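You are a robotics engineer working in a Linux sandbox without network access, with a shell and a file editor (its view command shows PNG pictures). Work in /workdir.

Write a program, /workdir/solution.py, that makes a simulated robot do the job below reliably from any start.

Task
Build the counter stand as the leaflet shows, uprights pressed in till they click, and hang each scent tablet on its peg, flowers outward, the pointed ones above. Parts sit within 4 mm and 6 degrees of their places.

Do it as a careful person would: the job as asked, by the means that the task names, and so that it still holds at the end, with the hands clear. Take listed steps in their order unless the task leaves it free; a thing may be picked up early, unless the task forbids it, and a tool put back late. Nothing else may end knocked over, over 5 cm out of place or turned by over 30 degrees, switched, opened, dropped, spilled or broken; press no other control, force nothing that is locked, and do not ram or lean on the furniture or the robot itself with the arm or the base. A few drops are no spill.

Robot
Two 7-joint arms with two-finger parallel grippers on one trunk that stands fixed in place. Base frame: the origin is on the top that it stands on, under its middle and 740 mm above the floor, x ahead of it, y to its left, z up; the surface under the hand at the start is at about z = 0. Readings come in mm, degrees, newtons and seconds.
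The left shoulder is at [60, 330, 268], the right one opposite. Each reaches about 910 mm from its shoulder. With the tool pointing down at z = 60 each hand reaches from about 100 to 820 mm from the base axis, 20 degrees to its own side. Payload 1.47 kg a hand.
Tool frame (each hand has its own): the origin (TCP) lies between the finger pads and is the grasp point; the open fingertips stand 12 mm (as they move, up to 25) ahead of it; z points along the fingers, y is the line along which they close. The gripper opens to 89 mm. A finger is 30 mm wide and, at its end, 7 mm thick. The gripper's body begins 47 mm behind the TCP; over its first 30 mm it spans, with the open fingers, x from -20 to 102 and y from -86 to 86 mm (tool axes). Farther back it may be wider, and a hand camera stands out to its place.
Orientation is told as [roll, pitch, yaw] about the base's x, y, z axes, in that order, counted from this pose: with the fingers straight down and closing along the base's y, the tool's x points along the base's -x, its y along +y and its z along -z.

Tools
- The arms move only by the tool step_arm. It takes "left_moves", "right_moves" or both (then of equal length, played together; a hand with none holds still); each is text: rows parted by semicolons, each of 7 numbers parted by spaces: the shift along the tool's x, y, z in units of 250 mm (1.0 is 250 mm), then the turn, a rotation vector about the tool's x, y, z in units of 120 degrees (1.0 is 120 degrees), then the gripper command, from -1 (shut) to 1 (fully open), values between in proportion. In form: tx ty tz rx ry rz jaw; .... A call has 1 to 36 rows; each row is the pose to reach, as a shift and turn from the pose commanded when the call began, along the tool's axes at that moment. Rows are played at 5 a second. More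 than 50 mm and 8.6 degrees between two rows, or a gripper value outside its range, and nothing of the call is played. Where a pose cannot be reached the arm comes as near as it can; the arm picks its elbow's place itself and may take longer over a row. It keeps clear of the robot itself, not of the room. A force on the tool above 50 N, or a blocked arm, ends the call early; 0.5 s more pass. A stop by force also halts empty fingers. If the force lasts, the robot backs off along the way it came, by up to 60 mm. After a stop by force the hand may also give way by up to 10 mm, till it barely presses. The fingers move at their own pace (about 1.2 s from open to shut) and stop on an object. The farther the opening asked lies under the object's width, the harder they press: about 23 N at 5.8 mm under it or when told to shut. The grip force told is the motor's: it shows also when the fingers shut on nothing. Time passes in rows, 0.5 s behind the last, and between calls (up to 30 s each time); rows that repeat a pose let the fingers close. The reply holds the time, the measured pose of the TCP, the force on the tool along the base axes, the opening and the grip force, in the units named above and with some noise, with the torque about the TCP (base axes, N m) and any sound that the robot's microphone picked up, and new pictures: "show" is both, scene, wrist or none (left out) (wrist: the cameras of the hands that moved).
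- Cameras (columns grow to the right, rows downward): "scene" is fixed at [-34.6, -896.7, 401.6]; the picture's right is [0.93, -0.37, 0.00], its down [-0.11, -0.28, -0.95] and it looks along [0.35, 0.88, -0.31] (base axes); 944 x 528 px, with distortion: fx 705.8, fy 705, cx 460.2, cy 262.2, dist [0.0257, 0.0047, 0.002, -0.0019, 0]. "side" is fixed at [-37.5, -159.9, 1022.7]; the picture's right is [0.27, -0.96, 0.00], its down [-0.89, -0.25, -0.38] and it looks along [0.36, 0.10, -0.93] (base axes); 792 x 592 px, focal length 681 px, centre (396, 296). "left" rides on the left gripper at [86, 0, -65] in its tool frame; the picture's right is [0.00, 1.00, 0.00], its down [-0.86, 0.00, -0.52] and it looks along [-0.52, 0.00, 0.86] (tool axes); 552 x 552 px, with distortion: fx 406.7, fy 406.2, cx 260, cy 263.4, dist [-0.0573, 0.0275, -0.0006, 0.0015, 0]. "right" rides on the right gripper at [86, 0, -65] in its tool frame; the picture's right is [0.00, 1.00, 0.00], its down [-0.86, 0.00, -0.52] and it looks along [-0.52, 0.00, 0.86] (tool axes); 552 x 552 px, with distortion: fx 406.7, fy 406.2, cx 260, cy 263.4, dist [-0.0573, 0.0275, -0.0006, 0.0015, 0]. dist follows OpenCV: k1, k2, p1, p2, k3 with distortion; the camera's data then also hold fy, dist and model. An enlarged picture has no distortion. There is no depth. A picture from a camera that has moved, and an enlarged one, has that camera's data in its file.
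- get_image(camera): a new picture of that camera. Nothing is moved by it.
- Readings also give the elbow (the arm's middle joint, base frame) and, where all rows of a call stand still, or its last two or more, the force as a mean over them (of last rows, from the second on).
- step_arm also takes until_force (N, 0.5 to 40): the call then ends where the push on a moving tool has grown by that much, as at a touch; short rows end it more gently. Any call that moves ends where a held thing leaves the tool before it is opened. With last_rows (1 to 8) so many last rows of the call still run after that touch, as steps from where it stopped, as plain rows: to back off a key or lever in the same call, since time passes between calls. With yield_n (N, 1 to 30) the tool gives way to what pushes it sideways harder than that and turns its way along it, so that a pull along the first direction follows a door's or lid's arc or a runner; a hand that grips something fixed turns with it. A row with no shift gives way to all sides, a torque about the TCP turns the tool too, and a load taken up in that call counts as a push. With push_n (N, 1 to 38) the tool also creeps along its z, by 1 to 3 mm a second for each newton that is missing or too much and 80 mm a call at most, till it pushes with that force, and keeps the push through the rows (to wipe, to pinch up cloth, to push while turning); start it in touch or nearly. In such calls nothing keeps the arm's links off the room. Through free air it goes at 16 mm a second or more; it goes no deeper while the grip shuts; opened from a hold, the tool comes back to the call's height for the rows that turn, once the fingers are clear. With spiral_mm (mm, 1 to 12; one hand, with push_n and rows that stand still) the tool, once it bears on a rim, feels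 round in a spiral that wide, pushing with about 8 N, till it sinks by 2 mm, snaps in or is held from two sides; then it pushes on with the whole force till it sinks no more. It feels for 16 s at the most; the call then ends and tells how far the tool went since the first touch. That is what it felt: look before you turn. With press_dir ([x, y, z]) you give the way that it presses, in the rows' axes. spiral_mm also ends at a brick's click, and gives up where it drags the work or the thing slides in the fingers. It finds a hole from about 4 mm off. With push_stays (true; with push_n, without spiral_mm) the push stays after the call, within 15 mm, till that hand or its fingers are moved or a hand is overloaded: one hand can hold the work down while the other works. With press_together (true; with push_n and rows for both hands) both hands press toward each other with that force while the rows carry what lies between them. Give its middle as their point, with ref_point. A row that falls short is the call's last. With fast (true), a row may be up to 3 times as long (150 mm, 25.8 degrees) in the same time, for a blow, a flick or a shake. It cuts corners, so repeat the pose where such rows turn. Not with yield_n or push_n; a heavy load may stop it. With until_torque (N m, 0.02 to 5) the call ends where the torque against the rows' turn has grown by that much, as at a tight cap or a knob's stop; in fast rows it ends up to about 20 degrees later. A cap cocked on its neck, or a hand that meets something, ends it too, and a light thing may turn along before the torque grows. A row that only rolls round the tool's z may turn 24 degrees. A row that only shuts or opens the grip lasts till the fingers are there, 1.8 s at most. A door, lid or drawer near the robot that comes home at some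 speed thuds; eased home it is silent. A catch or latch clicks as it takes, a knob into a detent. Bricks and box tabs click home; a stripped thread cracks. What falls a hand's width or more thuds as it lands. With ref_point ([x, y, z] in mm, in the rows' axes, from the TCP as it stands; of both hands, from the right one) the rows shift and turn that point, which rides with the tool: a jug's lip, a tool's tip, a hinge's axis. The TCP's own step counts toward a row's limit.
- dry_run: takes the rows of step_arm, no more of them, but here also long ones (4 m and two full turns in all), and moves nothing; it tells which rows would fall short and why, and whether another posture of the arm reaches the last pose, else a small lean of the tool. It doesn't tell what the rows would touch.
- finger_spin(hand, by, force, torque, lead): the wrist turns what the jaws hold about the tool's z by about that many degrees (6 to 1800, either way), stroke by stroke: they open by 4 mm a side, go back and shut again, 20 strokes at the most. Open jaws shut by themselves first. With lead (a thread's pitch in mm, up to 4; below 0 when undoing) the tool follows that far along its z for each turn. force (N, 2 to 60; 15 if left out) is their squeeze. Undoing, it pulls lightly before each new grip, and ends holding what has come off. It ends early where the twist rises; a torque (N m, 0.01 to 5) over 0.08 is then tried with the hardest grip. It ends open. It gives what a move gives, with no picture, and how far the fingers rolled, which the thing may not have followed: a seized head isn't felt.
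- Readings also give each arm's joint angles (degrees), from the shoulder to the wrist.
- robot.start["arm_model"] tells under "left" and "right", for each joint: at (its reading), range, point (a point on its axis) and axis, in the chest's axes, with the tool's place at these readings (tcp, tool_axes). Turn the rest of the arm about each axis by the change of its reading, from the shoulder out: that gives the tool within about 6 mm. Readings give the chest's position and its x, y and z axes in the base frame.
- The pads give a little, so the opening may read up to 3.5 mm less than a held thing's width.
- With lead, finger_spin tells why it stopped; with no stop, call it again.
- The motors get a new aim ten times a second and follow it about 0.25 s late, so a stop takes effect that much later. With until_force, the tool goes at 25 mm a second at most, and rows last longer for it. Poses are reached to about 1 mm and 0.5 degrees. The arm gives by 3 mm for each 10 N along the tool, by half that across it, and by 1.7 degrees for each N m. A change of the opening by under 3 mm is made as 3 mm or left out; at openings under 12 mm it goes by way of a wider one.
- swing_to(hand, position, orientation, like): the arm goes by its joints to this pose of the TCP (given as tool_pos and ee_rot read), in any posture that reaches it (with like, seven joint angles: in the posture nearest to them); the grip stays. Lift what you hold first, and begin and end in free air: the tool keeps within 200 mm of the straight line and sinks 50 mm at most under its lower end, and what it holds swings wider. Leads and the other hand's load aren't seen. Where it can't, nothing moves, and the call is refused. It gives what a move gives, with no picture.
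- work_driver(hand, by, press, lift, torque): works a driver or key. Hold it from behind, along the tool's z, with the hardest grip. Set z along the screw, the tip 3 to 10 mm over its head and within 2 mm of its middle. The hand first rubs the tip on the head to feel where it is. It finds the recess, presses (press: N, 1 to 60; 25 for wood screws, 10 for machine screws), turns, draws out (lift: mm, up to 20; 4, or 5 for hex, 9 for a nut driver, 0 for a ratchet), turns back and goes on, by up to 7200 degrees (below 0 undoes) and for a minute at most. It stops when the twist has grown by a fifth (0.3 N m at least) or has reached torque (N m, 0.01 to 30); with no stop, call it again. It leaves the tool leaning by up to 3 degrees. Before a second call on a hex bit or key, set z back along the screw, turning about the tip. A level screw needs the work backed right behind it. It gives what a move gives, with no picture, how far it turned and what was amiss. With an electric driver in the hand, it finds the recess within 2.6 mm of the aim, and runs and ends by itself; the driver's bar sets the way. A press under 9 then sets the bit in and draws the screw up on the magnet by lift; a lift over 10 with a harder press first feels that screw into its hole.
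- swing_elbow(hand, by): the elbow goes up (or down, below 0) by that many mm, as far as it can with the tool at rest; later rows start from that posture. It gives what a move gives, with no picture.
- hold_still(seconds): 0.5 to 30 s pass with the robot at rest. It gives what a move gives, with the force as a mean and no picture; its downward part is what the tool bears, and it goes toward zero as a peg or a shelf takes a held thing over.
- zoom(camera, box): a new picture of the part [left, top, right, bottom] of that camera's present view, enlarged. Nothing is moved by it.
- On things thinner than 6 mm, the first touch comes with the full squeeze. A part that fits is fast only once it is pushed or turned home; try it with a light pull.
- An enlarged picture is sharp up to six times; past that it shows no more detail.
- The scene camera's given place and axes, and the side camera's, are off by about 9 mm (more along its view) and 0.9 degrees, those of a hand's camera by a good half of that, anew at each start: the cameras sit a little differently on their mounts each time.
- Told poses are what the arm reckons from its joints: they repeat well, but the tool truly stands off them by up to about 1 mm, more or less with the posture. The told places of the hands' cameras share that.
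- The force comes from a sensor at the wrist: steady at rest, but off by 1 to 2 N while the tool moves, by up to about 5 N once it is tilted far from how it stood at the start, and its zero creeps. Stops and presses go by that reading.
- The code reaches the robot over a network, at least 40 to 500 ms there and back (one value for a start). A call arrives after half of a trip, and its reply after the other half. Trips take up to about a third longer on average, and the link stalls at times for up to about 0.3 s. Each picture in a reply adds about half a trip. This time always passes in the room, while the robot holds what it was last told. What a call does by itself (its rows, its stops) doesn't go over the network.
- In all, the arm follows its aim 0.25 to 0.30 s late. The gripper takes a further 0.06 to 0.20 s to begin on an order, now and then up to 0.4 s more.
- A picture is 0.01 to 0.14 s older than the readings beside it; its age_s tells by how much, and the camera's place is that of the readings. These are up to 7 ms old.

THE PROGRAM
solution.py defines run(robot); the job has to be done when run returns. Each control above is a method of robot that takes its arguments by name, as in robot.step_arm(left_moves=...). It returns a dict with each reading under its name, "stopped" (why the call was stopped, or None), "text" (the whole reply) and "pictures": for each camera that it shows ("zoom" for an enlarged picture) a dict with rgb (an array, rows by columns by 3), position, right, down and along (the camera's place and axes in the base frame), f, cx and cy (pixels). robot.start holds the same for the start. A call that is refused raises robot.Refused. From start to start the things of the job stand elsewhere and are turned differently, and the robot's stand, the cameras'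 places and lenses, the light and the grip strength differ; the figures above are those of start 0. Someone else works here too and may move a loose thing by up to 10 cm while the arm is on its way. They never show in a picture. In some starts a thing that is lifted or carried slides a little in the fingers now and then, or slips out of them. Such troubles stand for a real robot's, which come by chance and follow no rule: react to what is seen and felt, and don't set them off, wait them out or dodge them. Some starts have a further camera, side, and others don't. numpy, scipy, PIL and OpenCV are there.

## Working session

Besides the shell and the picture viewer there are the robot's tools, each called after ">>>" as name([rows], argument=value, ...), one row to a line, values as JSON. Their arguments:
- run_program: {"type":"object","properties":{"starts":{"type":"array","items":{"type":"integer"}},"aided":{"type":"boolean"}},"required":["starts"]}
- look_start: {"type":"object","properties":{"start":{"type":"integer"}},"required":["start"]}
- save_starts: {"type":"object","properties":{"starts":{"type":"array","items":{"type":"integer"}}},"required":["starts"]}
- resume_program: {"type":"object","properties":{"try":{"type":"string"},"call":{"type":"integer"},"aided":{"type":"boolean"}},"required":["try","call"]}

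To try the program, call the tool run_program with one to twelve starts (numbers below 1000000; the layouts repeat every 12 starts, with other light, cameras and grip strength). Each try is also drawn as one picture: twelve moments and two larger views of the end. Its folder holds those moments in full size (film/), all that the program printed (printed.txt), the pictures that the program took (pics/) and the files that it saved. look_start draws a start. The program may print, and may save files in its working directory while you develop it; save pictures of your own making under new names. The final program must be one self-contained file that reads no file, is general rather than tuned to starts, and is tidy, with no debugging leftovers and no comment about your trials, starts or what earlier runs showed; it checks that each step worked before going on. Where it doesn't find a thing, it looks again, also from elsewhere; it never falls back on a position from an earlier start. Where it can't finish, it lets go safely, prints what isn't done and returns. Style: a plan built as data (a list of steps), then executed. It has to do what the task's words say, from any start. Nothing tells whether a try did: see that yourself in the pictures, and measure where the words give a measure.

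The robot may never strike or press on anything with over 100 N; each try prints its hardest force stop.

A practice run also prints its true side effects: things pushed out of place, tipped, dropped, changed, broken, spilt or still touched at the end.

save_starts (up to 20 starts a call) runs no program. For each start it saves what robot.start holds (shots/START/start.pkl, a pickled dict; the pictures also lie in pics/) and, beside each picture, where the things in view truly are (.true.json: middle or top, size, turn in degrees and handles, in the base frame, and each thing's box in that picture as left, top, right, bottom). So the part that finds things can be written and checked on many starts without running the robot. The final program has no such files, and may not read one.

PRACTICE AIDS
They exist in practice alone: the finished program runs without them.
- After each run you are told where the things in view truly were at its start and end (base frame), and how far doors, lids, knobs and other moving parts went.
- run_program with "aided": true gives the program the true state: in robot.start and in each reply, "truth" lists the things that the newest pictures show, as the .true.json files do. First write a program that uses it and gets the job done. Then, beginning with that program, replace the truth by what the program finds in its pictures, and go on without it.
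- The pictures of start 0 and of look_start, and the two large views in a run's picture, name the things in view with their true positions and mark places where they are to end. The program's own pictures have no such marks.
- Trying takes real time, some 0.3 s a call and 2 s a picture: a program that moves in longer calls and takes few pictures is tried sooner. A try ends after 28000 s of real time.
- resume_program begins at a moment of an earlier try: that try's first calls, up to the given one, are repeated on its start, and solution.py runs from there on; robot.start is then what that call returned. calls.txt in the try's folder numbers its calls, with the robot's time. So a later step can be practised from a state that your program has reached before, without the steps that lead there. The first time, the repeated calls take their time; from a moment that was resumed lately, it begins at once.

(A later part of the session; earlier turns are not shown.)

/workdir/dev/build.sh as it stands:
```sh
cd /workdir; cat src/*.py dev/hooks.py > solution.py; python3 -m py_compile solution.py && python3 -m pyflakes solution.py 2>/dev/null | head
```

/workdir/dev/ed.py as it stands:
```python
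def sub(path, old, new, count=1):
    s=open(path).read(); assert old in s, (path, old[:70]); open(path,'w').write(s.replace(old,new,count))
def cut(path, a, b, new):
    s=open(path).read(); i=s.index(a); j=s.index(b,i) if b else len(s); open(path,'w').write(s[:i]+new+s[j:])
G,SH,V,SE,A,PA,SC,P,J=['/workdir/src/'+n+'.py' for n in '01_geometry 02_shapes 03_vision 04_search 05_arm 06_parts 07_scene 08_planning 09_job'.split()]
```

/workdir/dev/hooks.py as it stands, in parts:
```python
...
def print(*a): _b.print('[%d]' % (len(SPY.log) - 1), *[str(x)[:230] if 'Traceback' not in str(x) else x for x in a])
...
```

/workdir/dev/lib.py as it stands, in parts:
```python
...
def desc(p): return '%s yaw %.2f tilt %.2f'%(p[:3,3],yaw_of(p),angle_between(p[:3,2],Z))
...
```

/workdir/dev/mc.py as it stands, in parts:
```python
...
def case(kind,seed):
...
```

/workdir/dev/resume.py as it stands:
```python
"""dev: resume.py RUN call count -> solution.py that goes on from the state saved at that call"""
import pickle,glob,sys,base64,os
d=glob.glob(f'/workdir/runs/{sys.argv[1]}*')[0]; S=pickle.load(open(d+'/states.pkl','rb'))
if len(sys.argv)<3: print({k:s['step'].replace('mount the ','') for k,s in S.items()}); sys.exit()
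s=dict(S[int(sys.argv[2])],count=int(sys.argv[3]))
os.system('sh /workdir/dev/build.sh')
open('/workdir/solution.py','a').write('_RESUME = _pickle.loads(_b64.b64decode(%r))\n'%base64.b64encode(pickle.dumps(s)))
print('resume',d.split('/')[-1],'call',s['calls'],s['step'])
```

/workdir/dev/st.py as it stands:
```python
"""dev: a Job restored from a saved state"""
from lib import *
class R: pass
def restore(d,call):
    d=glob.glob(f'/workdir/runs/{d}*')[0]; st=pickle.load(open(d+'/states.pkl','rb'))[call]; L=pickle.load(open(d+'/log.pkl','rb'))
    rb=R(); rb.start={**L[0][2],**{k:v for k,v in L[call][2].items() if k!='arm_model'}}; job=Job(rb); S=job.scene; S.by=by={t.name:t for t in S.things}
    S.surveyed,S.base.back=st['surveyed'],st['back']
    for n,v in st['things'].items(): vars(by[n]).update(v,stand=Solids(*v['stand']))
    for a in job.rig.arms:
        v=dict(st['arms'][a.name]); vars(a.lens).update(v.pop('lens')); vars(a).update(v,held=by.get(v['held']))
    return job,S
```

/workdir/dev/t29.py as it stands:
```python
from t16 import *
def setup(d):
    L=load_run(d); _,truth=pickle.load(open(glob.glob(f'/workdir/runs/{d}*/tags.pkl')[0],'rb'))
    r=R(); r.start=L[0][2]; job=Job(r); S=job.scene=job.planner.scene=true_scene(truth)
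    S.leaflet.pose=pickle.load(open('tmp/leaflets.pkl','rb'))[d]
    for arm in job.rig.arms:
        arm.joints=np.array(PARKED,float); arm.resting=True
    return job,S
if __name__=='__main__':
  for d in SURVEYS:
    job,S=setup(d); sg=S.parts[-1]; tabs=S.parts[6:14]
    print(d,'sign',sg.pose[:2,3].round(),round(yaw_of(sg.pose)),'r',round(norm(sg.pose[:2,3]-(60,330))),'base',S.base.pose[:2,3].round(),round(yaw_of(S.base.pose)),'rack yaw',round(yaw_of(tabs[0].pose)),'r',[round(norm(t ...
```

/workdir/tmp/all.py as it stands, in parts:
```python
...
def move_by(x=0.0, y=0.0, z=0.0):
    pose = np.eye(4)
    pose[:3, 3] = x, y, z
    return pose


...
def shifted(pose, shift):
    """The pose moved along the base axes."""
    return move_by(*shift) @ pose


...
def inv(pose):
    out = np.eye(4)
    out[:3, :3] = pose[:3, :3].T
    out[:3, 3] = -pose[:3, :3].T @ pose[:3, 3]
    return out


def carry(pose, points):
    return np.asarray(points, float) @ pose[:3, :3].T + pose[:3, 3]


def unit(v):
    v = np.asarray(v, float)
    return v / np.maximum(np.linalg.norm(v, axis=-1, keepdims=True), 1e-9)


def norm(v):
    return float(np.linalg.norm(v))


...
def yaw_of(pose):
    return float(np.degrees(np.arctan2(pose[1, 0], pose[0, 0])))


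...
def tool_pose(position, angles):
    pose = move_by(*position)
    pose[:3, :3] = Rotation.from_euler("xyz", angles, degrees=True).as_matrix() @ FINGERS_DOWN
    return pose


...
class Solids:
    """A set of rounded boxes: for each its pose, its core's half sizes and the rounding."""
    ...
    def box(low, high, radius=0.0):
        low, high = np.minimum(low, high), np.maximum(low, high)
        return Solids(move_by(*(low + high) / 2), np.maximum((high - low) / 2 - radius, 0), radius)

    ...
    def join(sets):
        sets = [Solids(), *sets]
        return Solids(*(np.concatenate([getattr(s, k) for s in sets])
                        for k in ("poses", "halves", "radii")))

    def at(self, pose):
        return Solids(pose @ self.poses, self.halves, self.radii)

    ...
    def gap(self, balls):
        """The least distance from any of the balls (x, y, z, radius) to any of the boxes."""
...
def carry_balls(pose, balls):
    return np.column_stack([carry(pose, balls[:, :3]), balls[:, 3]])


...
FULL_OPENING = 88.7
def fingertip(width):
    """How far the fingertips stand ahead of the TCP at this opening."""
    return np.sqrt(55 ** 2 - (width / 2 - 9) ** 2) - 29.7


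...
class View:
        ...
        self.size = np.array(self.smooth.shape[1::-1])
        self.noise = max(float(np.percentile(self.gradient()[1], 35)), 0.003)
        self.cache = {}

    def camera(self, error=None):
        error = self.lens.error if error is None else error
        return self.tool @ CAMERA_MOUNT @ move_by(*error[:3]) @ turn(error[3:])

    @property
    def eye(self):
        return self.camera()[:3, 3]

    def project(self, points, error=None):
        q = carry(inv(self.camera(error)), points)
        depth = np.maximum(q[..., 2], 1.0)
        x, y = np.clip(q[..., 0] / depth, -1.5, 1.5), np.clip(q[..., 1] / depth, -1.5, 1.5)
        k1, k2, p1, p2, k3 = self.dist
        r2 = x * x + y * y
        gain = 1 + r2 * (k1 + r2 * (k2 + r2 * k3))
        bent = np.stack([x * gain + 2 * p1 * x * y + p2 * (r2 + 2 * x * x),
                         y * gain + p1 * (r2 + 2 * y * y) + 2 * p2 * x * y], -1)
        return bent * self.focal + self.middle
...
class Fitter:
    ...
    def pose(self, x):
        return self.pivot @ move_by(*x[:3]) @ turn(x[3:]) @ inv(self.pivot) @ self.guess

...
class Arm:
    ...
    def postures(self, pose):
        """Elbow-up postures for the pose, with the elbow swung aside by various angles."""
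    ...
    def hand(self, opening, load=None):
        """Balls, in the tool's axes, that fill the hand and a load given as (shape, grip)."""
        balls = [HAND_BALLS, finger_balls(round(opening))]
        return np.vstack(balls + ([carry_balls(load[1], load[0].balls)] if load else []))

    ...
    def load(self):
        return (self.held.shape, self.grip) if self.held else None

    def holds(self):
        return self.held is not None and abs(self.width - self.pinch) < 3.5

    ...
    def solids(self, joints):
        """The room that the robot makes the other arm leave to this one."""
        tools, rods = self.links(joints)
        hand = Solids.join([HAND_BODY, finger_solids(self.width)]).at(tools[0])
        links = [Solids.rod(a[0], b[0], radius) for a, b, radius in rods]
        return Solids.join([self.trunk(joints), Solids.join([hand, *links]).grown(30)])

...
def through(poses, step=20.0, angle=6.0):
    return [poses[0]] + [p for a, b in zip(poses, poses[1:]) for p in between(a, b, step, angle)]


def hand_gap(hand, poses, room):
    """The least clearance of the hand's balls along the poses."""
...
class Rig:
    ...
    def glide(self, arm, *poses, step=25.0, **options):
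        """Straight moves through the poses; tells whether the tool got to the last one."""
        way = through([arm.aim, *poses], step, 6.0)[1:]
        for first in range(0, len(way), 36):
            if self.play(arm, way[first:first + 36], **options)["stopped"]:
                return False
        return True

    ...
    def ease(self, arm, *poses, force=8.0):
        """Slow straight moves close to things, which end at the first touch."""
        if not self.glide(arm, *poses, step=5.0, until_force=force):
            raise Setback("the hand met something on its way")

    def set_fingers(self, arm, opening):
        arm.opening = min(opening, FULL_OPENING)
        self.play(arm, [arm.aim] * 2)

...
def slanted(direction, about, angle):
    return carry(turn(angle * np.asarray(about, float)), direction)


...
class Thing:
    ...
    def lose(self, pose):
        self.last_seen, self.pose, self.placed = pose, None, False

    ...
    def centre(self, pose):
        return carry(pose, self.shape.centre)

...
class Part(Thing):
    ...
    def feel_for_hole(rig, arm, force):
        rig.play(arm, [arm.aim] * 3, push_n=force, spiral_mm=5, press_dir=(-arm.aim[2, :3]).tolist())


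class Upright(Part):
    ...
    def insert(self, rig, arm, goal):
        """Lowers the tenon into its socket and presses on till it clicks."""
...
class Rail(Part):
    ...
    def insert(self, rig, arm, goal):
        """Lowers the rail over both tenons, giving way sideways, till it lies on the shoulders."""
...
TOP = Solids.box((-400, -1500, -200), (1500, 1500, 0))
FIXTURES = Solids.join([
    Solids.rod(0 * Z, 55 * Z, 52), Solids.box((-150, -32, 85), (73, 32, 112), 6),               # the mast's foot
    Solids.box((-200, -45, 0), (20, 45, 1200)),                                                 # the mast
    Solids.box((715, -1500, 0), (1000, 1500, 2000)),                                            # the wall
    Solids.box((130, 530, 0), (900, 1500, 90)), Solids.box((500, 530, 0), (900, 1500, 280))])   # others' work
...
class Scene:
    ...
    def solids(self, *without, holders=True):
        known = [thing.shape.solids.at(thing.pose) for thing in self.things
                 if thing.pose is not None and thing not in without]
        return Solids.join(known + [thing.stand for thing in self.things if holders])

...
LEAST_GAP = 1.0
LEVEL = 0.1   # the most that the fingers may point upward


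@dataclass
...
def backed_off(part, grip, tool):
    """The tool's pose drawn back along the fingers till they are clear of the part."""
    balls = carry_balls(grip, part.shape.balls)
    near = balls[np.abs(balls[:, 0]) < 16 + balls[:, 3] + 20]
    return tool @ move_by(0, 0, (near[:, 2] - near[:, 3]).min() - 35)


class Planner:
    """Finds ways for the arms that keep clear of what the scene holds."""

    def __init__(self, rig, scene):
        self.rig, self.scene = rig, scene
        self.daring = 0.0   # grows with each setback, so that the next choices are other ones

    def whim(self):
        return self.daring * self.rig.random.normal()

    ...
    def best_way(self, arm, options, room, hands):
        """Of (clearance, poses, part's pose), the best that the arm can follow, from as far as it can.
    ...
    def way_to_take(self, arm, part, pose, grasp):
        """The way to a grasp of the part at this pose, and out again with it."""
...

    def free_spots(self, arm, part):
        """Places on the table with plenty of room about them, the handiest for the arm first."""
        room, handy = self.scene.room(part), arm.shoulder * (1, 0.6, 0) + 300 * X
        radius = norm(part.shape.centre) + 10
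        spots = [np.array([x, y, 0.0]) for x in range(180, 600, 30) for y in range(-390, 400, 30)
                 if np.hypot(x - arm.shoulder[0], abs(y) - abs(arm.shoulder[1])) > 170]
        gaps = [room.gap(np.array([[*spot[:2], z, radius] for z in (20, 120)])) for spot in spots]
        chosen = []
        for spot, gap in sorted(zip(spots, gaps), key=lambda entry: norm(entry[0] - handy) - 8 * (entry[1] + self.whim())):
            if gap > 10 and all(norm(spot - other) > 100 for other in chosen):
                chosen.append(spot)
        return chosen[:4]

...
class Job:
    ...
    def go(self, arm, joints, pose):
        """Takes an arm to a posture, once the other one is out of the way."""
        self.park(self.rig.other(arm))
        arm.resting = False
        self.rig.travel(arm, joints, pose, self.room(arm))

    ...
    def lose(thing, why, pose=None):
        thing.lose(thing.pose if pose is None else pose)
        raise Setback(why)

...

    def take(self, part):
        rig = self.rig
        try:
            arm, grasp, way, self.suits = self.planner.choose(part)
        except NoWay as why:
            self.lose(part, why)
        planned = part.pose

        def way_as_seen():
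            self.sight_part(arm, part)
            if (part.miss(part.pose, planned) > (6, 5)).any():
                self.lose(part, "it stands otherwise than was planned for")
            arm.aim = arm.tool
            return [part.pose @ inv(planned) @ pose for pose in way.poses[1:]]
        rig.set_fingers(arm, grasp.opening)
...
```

```bash
cd /workdir; export OMP_NUM_THREADS=1; cat dev/t80.py; python3 - <<'E'
import pickle,numpy as np
L=pickle.load(open('runs/029_start173/log.pkl','rb'))
for k in range(247,305):
    r=L[k][2]
    if isinstance(r,dict) and r.get('truth'):
        print(k,round(r['time_s']),[(t['centre'],t['yaw']) for t in r['truth'] if 'arched' in t['name'] and t['centre'][0]>400])
print(sorted(pickle.load(open('runs/029_start173/states.pkl','rb')))[12:24])
E
```

```text
from st import *
job,S=restore('025_start156',160); p=S.by['plain rail']; 
if p.pose is None: p.pose=p.last_seen
pl=job.planner
print(p.pose.round(2), p.centre(p.pose))
for t in S.things:
    if t.pose is not None and t is not p: print(t.name,t.pose[:3,3].round(),round(yaw_of(t.pose)), 'gap %.0f'%Solids.join([t.shape.solids.at(t.pose),t.stand]).gap(carry_balls(p.pose,p.shape.balls)))
print('fixtures gap',FIXTURES.gap(carry_balls(p.pose,p.shape.balls)))
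for arm in job.rig.arms:
  for i,g in enumerate(p.grasps):
    tool=p.pose@g.tool
    if tool[2,2]>LEVEL or abs(g.tool[2,2])<0.3: continue
    room=pl.room(arm,p); grip=inv(g.tool)
    gap=hand_gap(arm.hand(g.opening),[backed_off(p,grip,tool),tool],Solids.join([room,p.shape.solids.at(p.pose)]))
    w=pl.way_to_take(arm,p,p.pose,g)
    print(arm.name,i,'at',tool[:3,3].round(),'appr',tool[:3,2].round(2),'x',tool[:3,0].round(2),'gap %.1f'%gap,'postures',len(arm.postures(tool)),'way',w is not None, 'seat', w and pl.way_to_seat(arm,p,grip,g.width) is not None)
247 569 [([453.0, 48.0, 5.0], 152.0)]
248 571 [([453.0, 48.0, 5.0], 152.0)]
249 573 [([453.0, 48.0, 5.0], 152.0)]
250 574 [([453.0, 48.0, 5.0], 152.0)]
251 580 [([453.0, 48.0, 5.0], 152.0)]
252 580 [([453.0, 48.0, 5.0], 152.0)]
253 582 [([453.0, 48.0, 5.0], 152.0)]
254 583 [([453.0, 48.0, 5.0], 152.0)]
255 615 [([453.0, 48.0, 5.0], 152.0)]
256 617 [([453.0, 48.0, 5.0], 152.0)]
257 618 [([453.0, 48.0, 5.0], 152.0)]
258 619 [([453.0, 48.0, 5.0], 152.0)]
259 621 [([453.0, 48.0, 5.0], 152.0)]
260 622 [([453.0, 48.0, 5.0], 152.0)]
261 624 [([453.0, 48.0, 5.0], 152.0)]
262 626 [([453.0, 48.0, 5.0], 152.0)]
263 628 [([453.0, 48.0, 40.0], 152.0)]
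264 629 [([453.0, 46.0, 150.0], 152.0)]
265 631 [([453.0, 47.0, 429.0], 152.0)]
266 638 [([510.0, 121.0, 164.0], 0.0)]
267 639 [([510.0, 122.0, 53.0], 0.0)]
268 640 [([510.0, 121.0, 54.0], 0.0)]
269 643 [([510.0, 121.0, 13.0], 0.0)]
270 646 [([511.0, 121.0, 5.0], 0.0)]
271 647 [([511.0, 121.0, 5.0], 0.0)]
272 650 [([511.0, 121.0, 5.0], 0.0)]
273 651 [([511.0, 121.0, 5.0], 0.0)]
274 654 [([511.0, 121.0, 5.0], 0.0)]
275 659 [([511.0, 121.0, 5.0], 0.0)]
276 661 [([511.0, 121.0, 5.0], 0.0)]
277 662 [([511.0, 121.0, 5.0], 0.0)]
278 664 [([464.0, 136.0, 5.0], -3.0)]
279 664 [([452.0, 141.0, 5.0], -5.0)]
280 667 [([452.0, 141.0, 5.0], -5.0)]
281 669 [([452.0, 141.0, 5.0], -5.0)]
282 674 [([452.0, 141.0, 5.0], -5.0)]
283 675 [([452.0, 141.0, 5.0], -5.0)]
284 681 [([452.0, 141.0, 5.0], -5.0)]
285 682 [([452.0, 141.0, 5.0], -5.0)]
286 684 [([452.0, 141.0, 5.0], -5.0)]
287 684 [([452.0, 141.0, 5.0], -5.0)]
288 716 [([452.0, 141.0, 5.0], -5.0)]
289 718 [([452.0, 141.0, 5.0], -5.0)]
290 719 [([452.0, 141.0, 5.0], -5.0)]
291 721 [([452.0, 141.0, 5.0], -5.0)]
292 722 [([452.0, 141.0, 5.0], -5.0)]
293 724 [([452.0, 141.0, 5.0], -5.0)]
294 726 [([452.0, 141.0, 5.0], -5.0)]
295 728 [([446.0, 145.0, 5.0], 6.0)]
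296 730 [([446.0, 145.0, 5.0], 6.0)]
297 732 [([446.0, 145.0, 5.0], 6.0)]
298 735 [([446.0, 145.0, 5.0], 6.0)]
299 737 [([446.0, 145.0, 5.0], 6.0)]
300 738 [([446.0, 145.0, 5.0], 6.0)]
301 740 [([446.0, 145.0, 5.0], 6.0)]
302 741 [([446.0, 145.0, 5.0], 6.0)]
303 748 [([446.0, 145.0, 5.0], 6.0)]
304 748 [([446.0, 145.0, 5.0], 6.0)]
[246, 279, 295, 304, 310, 318, 324, 330, 336, 342, 352, 359]
```

```bash
cd /workdir; export OMP_NUM_THREADS=1; cat > dev/t94.py <<'E'
from st import *
job,S=restore(sys.argv[1],int(sys.argv[2])); p=S.by[sys.argv[3]]; 
if p.pose is None: p.pose=p.last_seen
pl=job.planner
print(desc(p.pose), p.centre(p.pose), 'leaflet',desc(S.leaflet.pose))
things={t.name:Solids.join([t.shape.solids.at(t.pose),t.stand]) if t.pose is not None else t.stand for t in S.things if t is not p}; things['top']=TOP; things['fix']=FIXTURES; things['self']=p.shape.solids.at(p.pose)
things['prop']=Solids.box((-210, 150, 0), (210, 300, 265)).at(S.leaflet.pose)
for i,g in enumerate(p.grasps):
    tool=p.pose@g.tool
    if tool[2,2]>-0.3: continue
    arm=job.rig.arms[0]; grip=inv(g.tool); path=[backed_off(p,grip,tool),tool]
    gaps={n:min(s.gap(carry_balls(q,arm.hand(g.opening))) for q in through(path,7)) for n,s in things.items()}
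    bad={n:round(v,1) for n,v in gaps.items() if v<=1}
    if bad and min(bad.values())<-12: continue
    print(i,'w',g.width,'appr',tool[:3,2].round(2),'x',tool[:3,0].round(2),bad,[(len(a.postures(tool)),pl.way_to_take(a,p,p.pose,g) is not None) for a in job.rig.arms] if not bad else '')
E
python3 dev/t94.py 029_start173 304 "yellow arched tablet"; python3 - <<'E'
import cv2,numpy as np,pickle
L=pickle.load(open('/workdir/runs/029_start173/log.pkl','rb'))
cv2.imwrite('/workdir/tmp/a.png',np.hstack([cv2.imdecode(L[k][2]['pictures']['left']['rgb'],1)[...,::-1] for k in (300,304)]))
E
```

```text
[449.07 113.78   5.83] yaw 5.76 tilt 90.37 [445.96 144.62   5.63] leaflet [ 522.47 -259.58    0.45] yaw -90.46 tilt 0.31
45 w 42.0 appr [ 0.08 -0.74 -0.66] x [ 0.06 -0.66  0.75] {'base': -5.0, 'top': -3.5} 
71 w 42.0 appr [ 0.08 -0.74 -0.66] x [ 0.06 -0.66  0.75] {'base': -6.8} 
72 w 42.0 appr [ 0.07 -0.59 -0.81] x [-0.08  0.8  -0.59] {'base': -6.8, 'left tall upright': 0.0, 'right tall upright': -4.5} 
73 w 42.0 appr [ 0.07 -0.59 -0.81] x [ 0.08 -0.8   0.59] {'base': -6.8} 
74 w 42.0 appr [ 0.04 -0.35 -0.94] x [-0.09  0.93 -0.35] {'base': -6.8, 'left tall upright': -4.2} 
75 w 42.0 appr [ 0.04 -0.35 -0.94] x [ 0.09 -0.93  0.35] {'base': -6.8, 'left tall upright': -8.3} 
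78 w 42.0 appr [-0.03  0.34 -0.94] x [-0.1   0.94  0.34] {'base': -6.8, 'left tall upright': -0.6, 'slotted rail': -6.9} 
79 w 42.0 appr [-0.03  0.34 -0.94] x [ 0.1  -0.94 -0.34] {'base': -6.8, 'slotted rail': -6.9} 
80 w 42.0 appr [-0.06  0.64 -0.77] x [-0.08  0.77  0.64] {'base': -6.8, 'slotted rail': -1.2} 
81 w 42.0 appr [-0.06  0.64 -0.77] x [ 0.08 -0.77 -0.64] {'base': -6.8, 'slotted rail': -1.2} 
87 w 62.0 appr [-0.41 -0.05 -0.91] x [ 0.91  0.09 -0.42] {'left tall upright': -3.5} 
```

View /workdir/tmp/a.png

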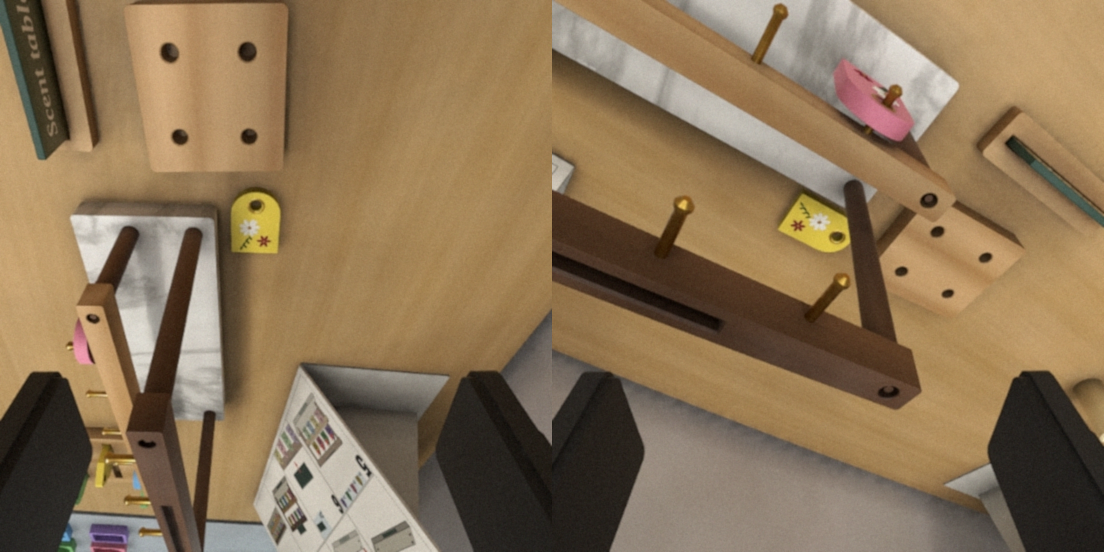

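```bash
cd /workdir; cat dev/mc.py; echo ------; cat dev/mc2.py | head -40; tail -5 tmp/mc_a.txt | cut -c1-200
```

```text
# Monte Carlo: can the planner bring a fallen part to its seat?   mc.py kind seed count
from t29 import *
def chain(job,p):
    pl,S=job.planner,job.scene; out=[]
    for n in range(4):
        try: arm,g,w,suits=pl.choose(p)
        except Setback: return out+['NONE']
        for a in job.rig.arms: a.resting=a is not arm
        arm.joints=w.joints; out.append('%s%d'%(arm.name[0],p.grasps.index(g)))
        p.pose=None
        if pl.way_to_seat(arm,p,inv(g.tool),g.width): return out+['ok']
        st=pl.way_to_stopover(arm,p,inv(g.tool),g.width,suits)
        if st is None: return out+['NOSTOP']
        p.pose=st.part_pose; out.append('up' if stands(p.pose) else 'lie')
    return out+['LOOP']
def case(kind,seed):
    rnd=np.random.default_rng(seed); d=SURVEYS[rnd.integers(len(SURVEYS))]
    job,S=setup(d); n=int(rnd.choice({'t':range(6,14),'u':range(4),'r':(4,5),'s':(14,)}[kind[0]]))
    for q in S.parts[:n]: q.placed=True; S.put(q,q.goal)
    p=S.parts[n]; a,b=p.centre(p.pose),p.centre(p.goal); p.pose=None
    rest=p.rests[int(kind[1:] or 0)]; solids=S.solids()
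    for _ in range(500):
        at=a+(b-a)*rnd.random()+rnd.normal(size=3)*50
        pose=placed(at[0],at[1],0,rnd.uniform(-180,180))@move_by(*-(carry(rest,p.shape.centre)*(1,1,0)))@rest
        if kind[0] in 'ts' and rnd.random()<.5: pose=pose@turn(180*Z)
        c=carry(inv(S.base.pose),p.centre(pose))
        if abs(c[0])<140 and abs(c[1])<48: pose=shifted(pose,24*Z)
        if Solids.join([solids,FIXTURES,*(a.column.grown(-25) for a in job.rig.arms)]).gap(carry_balls(pose,p.shape.balls))>-.2: break
    p.pose=pose; return d,job,S,p
if __name__=='__main__':
    kind=sys.argv[1]
    for seed in range(int(sys.argv[2]),int(sys.argv[2])+int(sys.argv[3])):
        d,job,S,p=case(kind,seed); c=p.centre(p.pose); g=S.solids(p).gap(carry_balls(p.pose,p.shape.balls)+(0,0,3,0)); t=time.process_time()
        print(kind,seed,d[4:],p.name,c.round(),'gap %.0f'%g,' '.join(chain(job,p)),'%.0fs'%(time.process_time()-t),flush=True)
------
# Monte Carlo: tablets that lie on or beside the rack.   mc2.py seed count
from mc import *
def case2(seed):
    rnd=np.random.default_rng(seed); d=SURVEYS[rnd.integers(len(SURVEYS))]
    job,S=setup(d); n=int(rnd.integers(6,14)); tabs=S.parts[6:14]
    rack=placed(*np.mean([t.pose[:3,3] for t in tabs],0)*(1,1,0),yaw_of(tabs[0].pose)); loc=np.array([(inv(rack)@t.pose)[:2,3] for t in tabs]); half=np.abs(loc).max(0)+(36,28)
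    for q in S.parts[:n]: q.placed=True; S.put(q,q.goal)
    p=S.parts[n]; a=p.centre(p.pose); p.pose=None
    rest=p.rests[0]; solids=S.solids()
    for _ in range(2000):
        at=a+rnd.normal(size=3)*28
        pose=placed(at[0],at[1],0,yaw_of(rack)+rnd.choice([0,180])+rnd.normal()*30)@move_by(*-(carry(rest,p.shape.centre)*(1,1,0)))@rest
        if rnd.random()<.5: pose=pose@turn(180*Z)
        c=carry(inv(rack),p.centre(pose))
        if (np.abs(c[:2])<half).all(): pose=shifted(pose,18*Z)
        if Solids.join([solids,FIXTURES,*(a.column.grown(-25) for a in job.rig.arms)]).gap(carry_balls(pose,p.shape.balls))>-.2: break
    p.pose=pose; return d,job,S,p
if __name__=='__main__':
    for seed in (range(int(sys.argv[1]),int(sys.argv[1])+int(sys.argv[2])) if len(sys.argv)==3 else map(int,sys.argv[3:])):
        d,job,S,p=case2(seed); c=p.centre(p.pose); g=S.solids(p,holders=False).gap(carry_balls(p.pose,p.shape.balls)); t=time.process_time()
        print(seed,d[4:],p.name,c.round(),'gap %.0f'%g,' '.join(chain(job,p)),'%.0fs'%(time.process_time()-t),flush=True)
262 l0 l0 l0 l0 l1 l1 l11^l3 l12^l3 l1 l12^l3 r38^r0 r4 r14^r0 l1 l0 47s :: 396 2 -91 | 234 -288 -93 | 440 286 -86 | 333 275 -109 | 259 57 -117 | 581 159 104 | 490 -248 -85
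263 l0 l0 l0 l0 l0 l0 r3 r12^l1 l7 r12^l1 l21^l4 r4 l4 l0 l0 37s :: 321 -112 -84 | 298 -393 -96 | 414 134 -94 | 290 186 -96 | 152 -67 97 | 442 -104 -91 | 517 -320 -88
264 l0 l0 l0 l0 l1 l1 r1 r12^r8 r1 r10^l1 l25^l3 r2 l1 l1 l0 37s :: 327 -26 -77 | 332 -344 -92 | 512 213 -109 | 300 246 -90 | 176 18 -84 | 600 141 84 | 458 -264 -88
265 l0 l0 l0 l0 l0 l1 r3 r22^l3 r3 r12^l3 r15^r4 r4 r14^r4 r4 r0 35s :: 317 -119 -97 | 262 -427 -87 | 419 130 -55 | 212 154 -70 | 167 -39 111 | 559 158 73 | 459 -345 -89
266 l0 l0 l0 l0 l1 l1 r3 l12^l1 l1 l25^l1 r14^r0 r4 l4 l2 r0 33s :: 301 -29 -96 | 285 -342 -67 | 431 246 -79 | 230 249 -92 | 146 100 -101 | 595 182 -98 | 483 -240 -92
```

```bash
cd /workdir; export OMP_NUM_THREADS=1; cat dev/t29.py | head -30; (timeout 500 python3 dev/mc.py t0 1000 40 > tmp/m1.txt 2>&1 & timeout 500 python3 dev/mc2.py 1000 40 > tmp/m2.txt 2>&1; wait); wc -l tmp/m1.txt tmp/m2.txt; grep -v " ok " tmp/m1.txt tmp/m2.txt | cut -c1-150
```

```text
from t16 import *
def setup(d):
    L=load_run(d); _,truth=pickle.load(open(glob.glob(f'/workdir/runs/{d}*/tags.pkl')[0],'rb'))
    r=R(); r.start=L[0][2]; job=Job(r); S=job.scene=job.planner.scene=true_scene(truth)
    S.leaflet.pose=pickle.load(open('tmp/leaflets.pkl','rb'))[d]
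    for arm in job.rig.arms:
        arm.joints=np.array(PARKED,float); arm.resting=True
    return job,S
if __name__=='__main__':
  for d in SURVEYS:
    job,S=setup(d); sg=S.parts[-1]; tabs=S.parts[6:14]
    print(d,'sign',sg.pose[:2,3].round(),round(yaw_of(sg.pose)),'r',round(norm(sg.pose[:2,3]-(60,330))),'base',S.base.pose[:2,3].round(),round(yaw_of(S.base.pose)),'rack yaw',round(yaw_of(tabs[0].pose)),'r',[round(norm(t.pose[:2,3]-(60,-330))) for t in tabs])
  40 tmp/m1.txt
  26 tmp/m2.txt
  66 total
tmp/m1.txt:t0 1003 start14 yellow arched tablet [327. -99.  29.] gap 3 NONE 0s
tmp/m1.txt:t0 1004 start20 pink arched tablet [335.  66.  29.] gap 3 NONE 0s
tmp/m1.txt:t0 1007 start15 pink arched tablet [391.  39.  29.] gap 3 NONE 0s
tmp/m1.txt:t0 1008 start16 yellow arched tablet [395. -43.  29.] gap 3 NONE 0s
tmp/m1.txt:t0 1009 start20 pink arched tablet [ 380. -128.    5.] gap 5 NONE 0s
tmp/m1.txt:t0 1010 start20 pink arched tablet [361.  89.  29.] gap 3 NONE 0s
tmp/m1.txt:t0 1015 start18 blue arched tablet [ 330. -200.   29.] gap 3 NONE 0s
tmp/m1.txt:t0 1016 start19 yellow arched tablet [347.  28.  29.] gap 3 NONE 0s
tmp/m1.txt:t0 1018 start22 purple pointed tablet [323. -26.  29.] gap 3 NONE 0s
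tmp/m1.txt:t0 1021 start13 blue arched tablet [224.  24.  29.] gap 3 NONE 0s
tmp/m1.txt:t0 1022 start22 pink arched tablet [404. 126.  29.] gap 3 NONE 0s
tmp/m1.txt:t0 1023 start14 blue arched tablet [ 360. -125.   29.] gap 3 NONE 0s
tmp/m1.txt:t0 1028 start18 pink pointed tablet [ 294. -212.   29.] gap 3 NONE 1s
tmp/m1.txt:t0 1029 start18 pink pointed tablet [ 361. -155.   29.] gap 3 NONE 0s
tmp/m1.txt:t0 1036 start16 blue arched tablet [ 404. -114.   29.] gap 3 NONE 0s
tmp/m1.txt:t0 1037 start16 blue arched tablet [ 360. -117.   29.] gap 3 NONE 0s
tmp/m1.txt:t0 1038 start17 blue arched tablet [365. -88.  29.] gap 3 NONE 0s
tmp/m2.txt:1007 start15 pink arched tablet [ 362. -339.   23.] gap 8 NONE 0s
tmp/m2.txt:1015 start18 blue arched tablet [ 281. -425.   23.] gap 1 NONE 0s
tmp/m2.txt:1024 start18 blue arched tablet [ 337. -320.    5.] gap 8 NONE 0s
```

```bash
cd /workdir; export OMP_NUM_THREADS=1; cat > dev/mc5.py <<'E'
# fallen parts: is there any way to take it?   mc5.py kind seed count
from mc import *
kind=sys.argv[1]; n=bad=0
for seed in range(int(sys.argv[2]),int(sys.argv[2])+int(sys.argv[3])):
    d,job,S,p=case(kind,seed); c=carry(inv(S.base.pose),p.centre(p.pose)); on=c[2]>24
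    g=next((i for i,g in enumerate(p.grasps) for a in job.rig.arms if job.planner.way_to_take(a,p,p.pose,g)),None)
    print(seed,d[4:],p.name,'on' if on else 'off',c[:2].round(),'yaw %.0f'%yaw_of(inv(S.base.pose)@p.pose),'NONE' if g is None else g,flush=True)
E
(timeout 550 python3 dev/mc5.py t0 2000 150 > tmp/m1.txt 2>&1 & timeout 550 python3 dev/mc5.py t0 3000 150 > tmp/m2.txt 2>&1; wait); cat tmp/m1.txt tmp/m2.txt > tmp/m0.txt; for w in " on " " off "; do echo $w $(grep -c "$w" tmp/m0.txt) $(grep "$w" tmp/m0.txt | grep -c NONE); done; grep " off " tmp/m0.txt | grep NONE
```

```text
on 151 143
off 149 21
2002 start22 yellow pointed tablet off [140. -87.] yaw 106 NONE
2025 start17 yellow pointed tablet off [186. -73.] yaw -47 NONE
2038 start23 green pointed tablet off [-12. 132.] yaw -91 NONE
2067 start18 pink pointed tablet off [ 92. -92.] yaw -178 NONE
2087 start20 green arched tablet off [192. -24.] yaw -27 NONE
2101 start16 pink arched tablet off [62. 98.] yaw -64 NONE
2129 start18 pink pointed tablet off [148. -92.] yaw 82 NONE
3015 start18 pink arched tablet off [  53. -103.] yaw 11 NONE
3018 start18 green arched tablet off [153. -96.] yaw -113 NONE
3021 start18 yellow arched tablet off [ 161. -112.] yaw 22 NONE
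3028 start13 yellow arched tablet off [190.  99.] yaw 15 NONE
3046 start16 yellow pointed tablet off [87. 98.] yaw -80 NONE
3057 start13 yellow pointed tablet off [141. 162.] yaw -123 NONE
3060 start13 yellow pointed tablet off [111.  85.] yaw 131 NONE
3066 start22 pink arched tablet off [ -4. -87.] yaw 61 NONE
3088 start20 yellow pointed tablet off [182. -48.] yaw -139 NONE
3094 start19 green arched tablet off [191. -35.] yaw 91 NONE
3095 start13 green arched tablet off [  3. -93.] yaw 95 NONE
3097 start19 yellow pointed tablet off [188.  19.] yaw 154 NONE
3100 start20 pink pointed tablet off [199. -20.] yaw -43 NONE
3135 start20 green pointed tablet off [66. 82.] yaw -112 NONE
```

```bash
cd /workdir; export OMP_NUM_THREADS=1; python3 - <<'E'
import sys; sys.path.insert(0,'dev')
from ed import *
sub(P,"""LEVEL = 0.1   # the most that the fingers may point upward
""","""LEVEL = 0.1   # the most that the fingers may point upward
DRAG_TILTS = ((0, 0), (0, -25), (0, 25), (25, 0), (-25, 0), (0, 45), (0, -45), (45, 0), (-45, 0), (0, 62), (55, 0), (-55, 0))
""")
sub(P,"""class Planner:""",'''def pressing(point, angles):
    """The tool's pose in which the lowest edge of the shut fingertips is at a point."""
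    tool = tool_pose(point, angles)
    return tool @ move_by(*np.sign(tool[2, :2].round(2)) * (15.5, 7), -fingertip(0))


class Planner:''')
sub(P,"""    def free_spots(self, arm, part):""",'''    def drags(self, part):
        """Level shifts that are open to the part and leave it with more room, the best first."""
        room = Solids.join([self.scene.room(part), *(arm.column for arm in self.rig.arms)])
        balls = carry_balls(part.pose, part.shape.balls)

        def is_open(shift):
            return all(room.gap(balls + (*shift[:2] * t, 1.5, 0)) > -1.5 for t in np.linspace(0.1, 1, 10))

        def worth(shift):
            return min(room.gap(balls + (*shift[:2], z, 0)) for z in (-25, 60, 130)) - 0.15 * norm(shift)
        shifts = [length * slanted(X, Z, yaw) for length in (40, 75, 115, 160) for yaw in range(0, 360, 30)]
        return sorted((shift for shift in shifts if worth(shift) > worth(0 * X) + 5 and is_open(shift)),
                      key=lambda shift: self.whim() - worth(shift))

    def way_to_drag(self, part):
        """An arm, and its way to draw the part into the open with shut fingertips on its top."""
        balls = carry_balls(part.pose, part.shape.balls)
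        drop = min(balls[:, 2] - balls[:, 3])
        for shift, arm in itertools.product(self.drags(part)[:12], self.rig.arms):
            ahead = part.centre(part.pose) + 12 * unit(shift)
            *ball, radius = min(balls, key=lambda ball: norm((ball[:3] - ahead)[:2]) - ball[2])
            room, shut, options = self.room(arm, part), arm.hand(0), []
            for tilt, yaw in itertools.product(DRAG_TILTS, range(0, 360, 30)):
                start = pressing(ball + radius * Z, (*tilt, yaw))
                poses = [shifted(start, offset) for offset in (8 * Z, 0 * Z, shift, shift + 45 * Z)]
                gap = hand_gap(shut, [*poses[:3], shifted(poses[2], -drop * Z)][::-1], room)
                if gap > 2:
                    options.append((gap, poses, shifted(part.pose, shift - drop * Z)))
            way = self.best_way(arm, options, room, (shut, arm.hand(FULL_OPENING)))
            if way:
                return arm, way
        return None

    def free_spots(self, arm, part):''')
sub(J,"""        except NoWay as why:
            self.lose(part, why)
        planned""","""        except NoWay as why:
            self.lose(part, why, self.drag(part))
        planned""")
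sub(J,"""    def take(self, part):""",'''    def drag(self, part):
        """Draws a part that no grasp gets at into the open, if it can; tells where it should then be."""
        rig, (arm, way) = self.rig, self.planner.way_to_drag(part)
        if way is None:
            return part.pose
        hover, near, start, end, away, up = way.poses
        rig.set_fingers(arm, 0.0)
        self.go(arm, way.joints, hover)
        arm.way_out = [hover]
        rig.ease(arm, near)
        arm.way_out.append(near)
        rig.glide(arm, shifted(start, -4 * Z), step=1.5, until_force=3)
        if rig.glide(arm, end @ inv(start) @ arm.aim, step=5.0, push_n=5, press_dir=arm.down):
            arm.way_out = [up, away]
        return way.part_pose

    def take(self, part):''')
sub(P,"""                return arm, way
        return None

    def free_spots""","""                return arm, way
        return None, None

    def free_spots""")
sub(PA,"press_dir=(-arm.aim[2, :3]).tolist())","press_dir=arm.down)")
sub(A,"""    def holds(self):""",'''    @property
    def down(self):
        """Straight down, in the axes of the next rows."""
        return (-self.aim[2, :3]).tolist()

    def holds(self):''')
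E
cat > dev/mc6.py <<'E'
# fallen parts without a grasp: is there a drag?   mc6.py kind seeds
from mc import *
kind=sys.argv[1]
for seed in map(int,sys.argv[2:]):
    d,job,S,p=case(kind,seed); c=carry(inv(S.base.pose),p.centre(p.pose)); on=c[2]>24; t=time.process_time(); n=len(job.planner.drags(p))
    arm,w=job.planner.way_to_drag(p); t=time.process_time()-t; out='NONE'
    if w:
        sh=(w.part_pose-p.pose)[:3,3]@S.base.pose[:3,:3]; p.pose=w.part_pose
        g=next((i for i,g in enumerate(p.grasps) for a in job.rig.arms if job.planner.way_to_take(a,p,p.pose,g)),None)
        out='%s %s appr %s then %s'%(arm.name,sh.round(),(w.poses[1][:3,2]@S.base.pose[:3,:3]).round(1),g)
    print(seed,d[4:],p.name[:12],'on' if on else 'off',c[:2].round(),n,out,'%.0fs'%t,flush=True)
E
grep -n "^from\|^import" dev/t16.py dev/t29.py | head; (timeout 500 python3 dev/mc6.py t0 $(grep " off " tmp/m0.txt | grep NONE | cut -d' ' -f1) > tmp/m1.txt 2>&1 & timeout 500 python3 dev/mc6.py t0 $(grep " on " tmp/m0.txt | grep NONE | cut -d' ' -f1 | head -30) > tmp/m2.txt 2>&1; wait); cat tmp/m1.txt tmp/m2.txt
```

```text
dev/t16.py:2:from lib import *
dev/t29.py:1:from t16 import *
2002 start22 yellow point off [140. -87.] 6 left [-20. -35.   0.] appr [ 0.  0. -1.] then 71 1s
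2025 start17 yellow point off [186. -73.] 2 left [-44. -61.   0.] appr [ 0.  0. -1.] then 46 1s
2038 start23 green pointe off [-12. 132.] 0 NONE 0s
2067 start18 pink pointed off [ 92. -92.] 9 left [ -5. -40.   0.] appr [ 0.7  0.3 -0.7] then None 0s
2087 start20 green arched off [192. -24.] 0 NONE 0s
2101 start16 pink arched  off [62. 98.] 0 NONE 0s
2129 start18 pink pointed off [148. -92.] 3 left [-24. -32.   0.] appr [ 0.  0. -1.] then 46 0s
3015 start18 pink arched  off [  53. -103.] 8 left [-24. -32.   0.] appr [ 0.  0. -1.] then 53 0s
3018 start18 green arched off [153. -96.] 2 left [-69. -29.   0.] appr [ 0.  0. -1.] then 76 0s
3021 start18 yellow arche off [ 161. -112.] 3 left [-37. -16.   0.] appr [ 0.  0. -1.] then 61 0s
3028 start13 yellow arche off [190.  99.] 1 left [  45. -106.    0.] appr [ 0.  0. -1.] then 73 0s
3046 start16 yellow point off [87. 98.] 0 NONE 0s
3057 start13 yellow point off [141. 162.] 8 left [-37. -16.   0.] appr [ 0.  0. -1.] then 72 1s
3060 start13 yellow point off [111.  85.] 8 left [-16.  37.   0.] appr [-0.3 -0.3 -0.9] then 76 0s
3066 start22 pink arched  off [ -4. -87.] 15 left [-20. -35.   0.] appr [ 0.  0. -1.] then 74 0s
3088 start20 yellow point off [182. -48.] 0 NONE 0s
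3094 start19 green arched off [191. -35.] 3 left [ 33. -67.   0.] appr [-0.2 -0.4 -0.9] then 71 0s
3095 start13 green arched off [  3. -93.] 10 left [-24. -32.   0.] appr [ 0.  0. -1.] then 73 1s
3097 start19 yellow point off [188.  19.] 1 left [ 18. -36.   0.] appr [-0.4  0.2 -0.9] then 46 0s
3100 start20 pink pointed off [199. -20.] 0 NONE 0s
3135 start20 green pointe off [66. 82.] 10 left [-3. 40.  0.] appr [-0.2 -0.4 -0.9] then 76 0s
2000 start13 purple point on [-74.  21.] 7 left [ 14. 114. -24.] appr [-0.4 -0.6 -0.7] then 46 0s
2001 start15 green arched on [ 69. -42.] 11 left [ -47. -105.  -24.] appr [ 0.7  0.5 -0.6] then 71 0s
2003 start21 blue arched  on [-41.   6.] 7 NONE 2s
2005 start14 green pointe on [105.  12.] 3 NONE 1s
2007 start16 pink pointed on [ 76. -45.] 10 left [ -39. -108.  -24.] appr [ 0.5  0.5 -0.7] then 71 0s
2010 start21 yellow arche on [ 94. -19.] 6 right [   6. -115.  -24.] appr [-0.   0.7 -0.7] then 71 1s
2011 start20 green pointe on [-54.  35.] 9 left [ 50. 103. -24.] appr [ 0.4 -0.6 -0.7] then 71 1s
2013 start17 blue arched  on [5. 3.] 8 left [-47. 105. -24.] appr [ 0.3 -0.6 -0.7] then 46 2s
2014 start16 yellow point on [41. 29.] 4 NONE 1s
2015 start21 purple point on [-84. -18.] 6 NONE 2s
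2021 start21 pink pointed on [-10. -21.] 9 NONE 3s
2027 start19 pink arched  on [  5. -28.] 10 right [  -8. -115.  -24.] appr [-0.4  0.7 -0.6] then 71 1s
2028 start18 green arched on [ 41. -20.] 9 left [-63. 147. -24.] appr [ 0.3 -0.8 -0.6] then 74 1s
2032 start16 purple point on [-53.  -5.] 7 NONE 2s
2035 start14 yellow arche on [ 62. -18.] 8 right [  -8. -115.  -24.] appr [ 0.   0.7 -0.7] then 71 0s
2041 start18 purple point on [-16. -35.] 9 right [ -14. -114.  -24.] appr [ 0.1  0.8 -0.6] then 46 0s
2047 start14 green arched on [ 84. -32.] 11 left [-64. -95. -24.] appr [-0.4  0.7 -0.6] then 74 0s
2048 start22 pink pointed on [-30.  39.] 5 left [-37.  65. -24.] appr [ 0.4 -0.6 -0.7] then 77 0s
2049 start12 blue arched  on [-21.   2.] 5 NONE 1s
2050 start16 pink pointed on [35. -8.] 6 NONE 2s
2051 start18 purple point on [ -1. -32.] 9 NONE 3s
2053 start15 pink pointed on [-14. -41.] 10 left [ -47. -105.  -24.] appr [-0.4  0.6 -0.7] then 72 0s
2054 start20 purple point on [ 37. -20.] 9 NONE 2s
2056 start18 pink pointed on [41.  8.] 7 left [-63. 147. -24.] appr [ 0.3 -0.7 -0.7] then 76 1s
2058 start18 purple point on [ 47. -20.] 8 left [-63. 147. -24.] appr [ 0.3 -0.8 -0.6] then 76 0s
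2059 start16 blue arched  on [ 72. -20.] 6 right [  20. -113.  -24.] appr [-0.1  0.8 -0.6] then 46 1s
2060 start12 yellow point on [74. -2.] 4 NONE 1s
2061 start13 yellow arche on [-26.   1.] 8 left [-63. 147. -24.] appr [ 0.3 -0.7 -0.7] then 50 0s
2062 start22 yellow point on [49. -1.] 5 NONE 1s
2063 start12 blue arched  on [ 38. -21.] 7 right [  -6. -115.  -24.] appr [ 0.   0.7 -0.7] then 50 1s
```

```bash
cd /workdir; export OMP_NUM_THREADS=1; python3 - <<'E'
import sys; sys.path.insert(0,'dev')
from ed import *
sub(P,'''"""Level shifts that are open to the part and leave it with more room, the best first."""''','''"""The level shifts that are open to the part, first those that leave it with the most room."""''')
sub(P,""" - 0.15 * norm(shift)
        shifts = [length * slanted(X, Z, yaw) for length in (40, 75, 115, 160) for yaw in range(0, 360, 30)]
        return sorted((shift for shift in shifts if worth(shift) > worth(0 * X) + 5 and is_open(shift)),
                      key=lambda shift: self.whim() - worth(shift))""",""" - 0.1 * norm(shift)
        shifts = [length * slanted(X, Z, yaw) for length in (40, 75, 115, 170, 240) for yaw in range(0, 360, 15)]
        return sorted(filter(is_open, shifts), key=lambda shift: self.whim() - worth(shift))""")
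sub(P,"for t in np.linspace(0.1, 1, 10))","for t in np.linspace(0.05, 1, 20))")
sub(P,"self.drags(part)[:12]","self.drags(part)[:24]")
sub(P,"""            if way:
                return arm, way
        return None, None""","""            if way and any(self.way_to_take(either, part, way.part_pose, grasp)
                           for grasp in part.grasps for either in self.rig.arms):
                return arm, way
        return None, None""")
E
(timeout 500 python3 dev/mc6.py t0 $(grep " off " tmp/m0.txt | grep NONE | cut -d' ' -f1) > tmp/m1.txt 2>&1 & timeout 500 python3 dev/mc6.py t0 $(grep " on " tmp/m0.txt | grep NONE | cut -d' ' -f1 | head -30) > tmp/m2.txt 2>&1; wait); grep -c . tmp/m1.txt tmp/m2.txt; cat tmp/m1.txt tmp/m2.txt | grep -i none; python3 dev/resume.py 029_start173 304 1
```

```text
tmp/m1.txt:21
tmp/m2.txt:30
2003 start21 blue arched  on [-41.   6.] 91 NONE 8s
2015 start21 purple point on [-84. -18.] 78 NONE 7s
2021 start21 pink pointed on [-10. -21.] 98 NONE 7s
2032 start16 purple point on [-53.  -5.] 90 NONE 7s
2050 start16 pink pointed on [35. -8.] 94 NONE 7s
2054 start20 purple point on [ 37. -20.] 97 NONE 7s
2060 start12 yellow point on [74. -2.] 72 NONE 7s
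2062 start22 yellow point on [49. -1.] 85 NONE 7s
resume 029_start173 call 304 mount the yellow arched tablet
```

>>> resume_program(try="029_start173", call=304, aided=true)

```text
start 173: the program ran to its end; ended at 907 s after 48 calls; force stops 0; side effects: none; picture: runs/030_start173/film.png
truly, at the start (base frame, mm): marble stand base middle [367.0, -5.0, 12.0], turned -84.0 degrees; plain peg rail middle [193.0, 68.0, 11.0], turned 77.0 degrees; arched scent tablet middle [286.0, -342.0, 37.0], turned -85.0 degrees; arched scent tablet middle [174.0, -283.0, 37.0], turned -85.0 degrees; arched scent tablet middle [334.0, -270.0, 37.0], turned -85.0 degrees; arched scent tablet middle [232.0, -347.0, 37.0], turned -85.0 degrees; slotted peg rail middle [482.0, -20.0, 11.0], turned -90.0 degrees; pointed scent tablet middle [180.0, -351.0, 37.0], turned -85.0 degrees; pointed scent tablet middle [339.0, -338.0, 37.0], turned -85.0 degrees; pointed scent tablet middle [227.0, -279.0, 37.0], turned -85.0 degrees; pointed scent tablet middle [281.0, -274.0, 37.0], turned -85.0 degrees; header sign middle [290.0, 265.0, 31.0], turned -86.0 degrees; short upright middle [374.0, 276.0, 65.0], turned -82.0 degrees; short upright middle [382.0, 220.0, 65.0], turned -82.0 degrees; tall upright middle [424.0, 282.0, 107.0], turned -82.0 degrees; tall upright middle [431.0, 227.0, 107.0], turned -82.0 degrees
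truly, at the end (base frame, mm): marble stand base middle [367.0, -5.0, 12.0], turned -84.0 degrees; plain peg rail middle [343.0, -8.0, 113.0], turned -84.0 degrees; arched scent tablet middle [327.0, 83.0, 90.0], turned -84.0 degrees; arched scent tablet middle [335.0, 22.0, 90.0], turned -84.0 degrees; arched scent tablet middle [334.0, -270.0, 37.0], turned -85.0 degrees; arched scent tablet middle [232.0, -347.0, 37.0], turned -85.0 degrees; slotted peg rail middle [396.0, -3.0, 197.0], turned -84.0 degrees; pointed scent tablet middle [180.0, -351.0, 37.0], turned -85.0 degrees; pointed scent tablet middle [339.0, -338.0, 37.0], turned -85.0 degrees; pointed scent tablet middle [227.0, -279.0, 37.0], turned -85.0 degrees; pointed scent tablet middle [281.0, -274.0, 37.0], turned -85.0 degrees; header sign middle [290.0, 265.0, 31.0], turned -86.0 degrees; short upright middle [341.0, 131.0, 65.0], turned -57.0 degrees; short upright middle [370.0, -144.0, 65.0], turned -113.0 degrees; tall upright middle [424.0, -138.0, 107.0], turned -82.0 degrees; tall upright middle [394.0, 136.0, 107.0], turned -134.0 degrees
[12] mount the yellow arched tablet: no grasp was found that leads to its place
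[48] The stand is built and the tablets are hung.
[48] robot time 906.8 cpu 64
```

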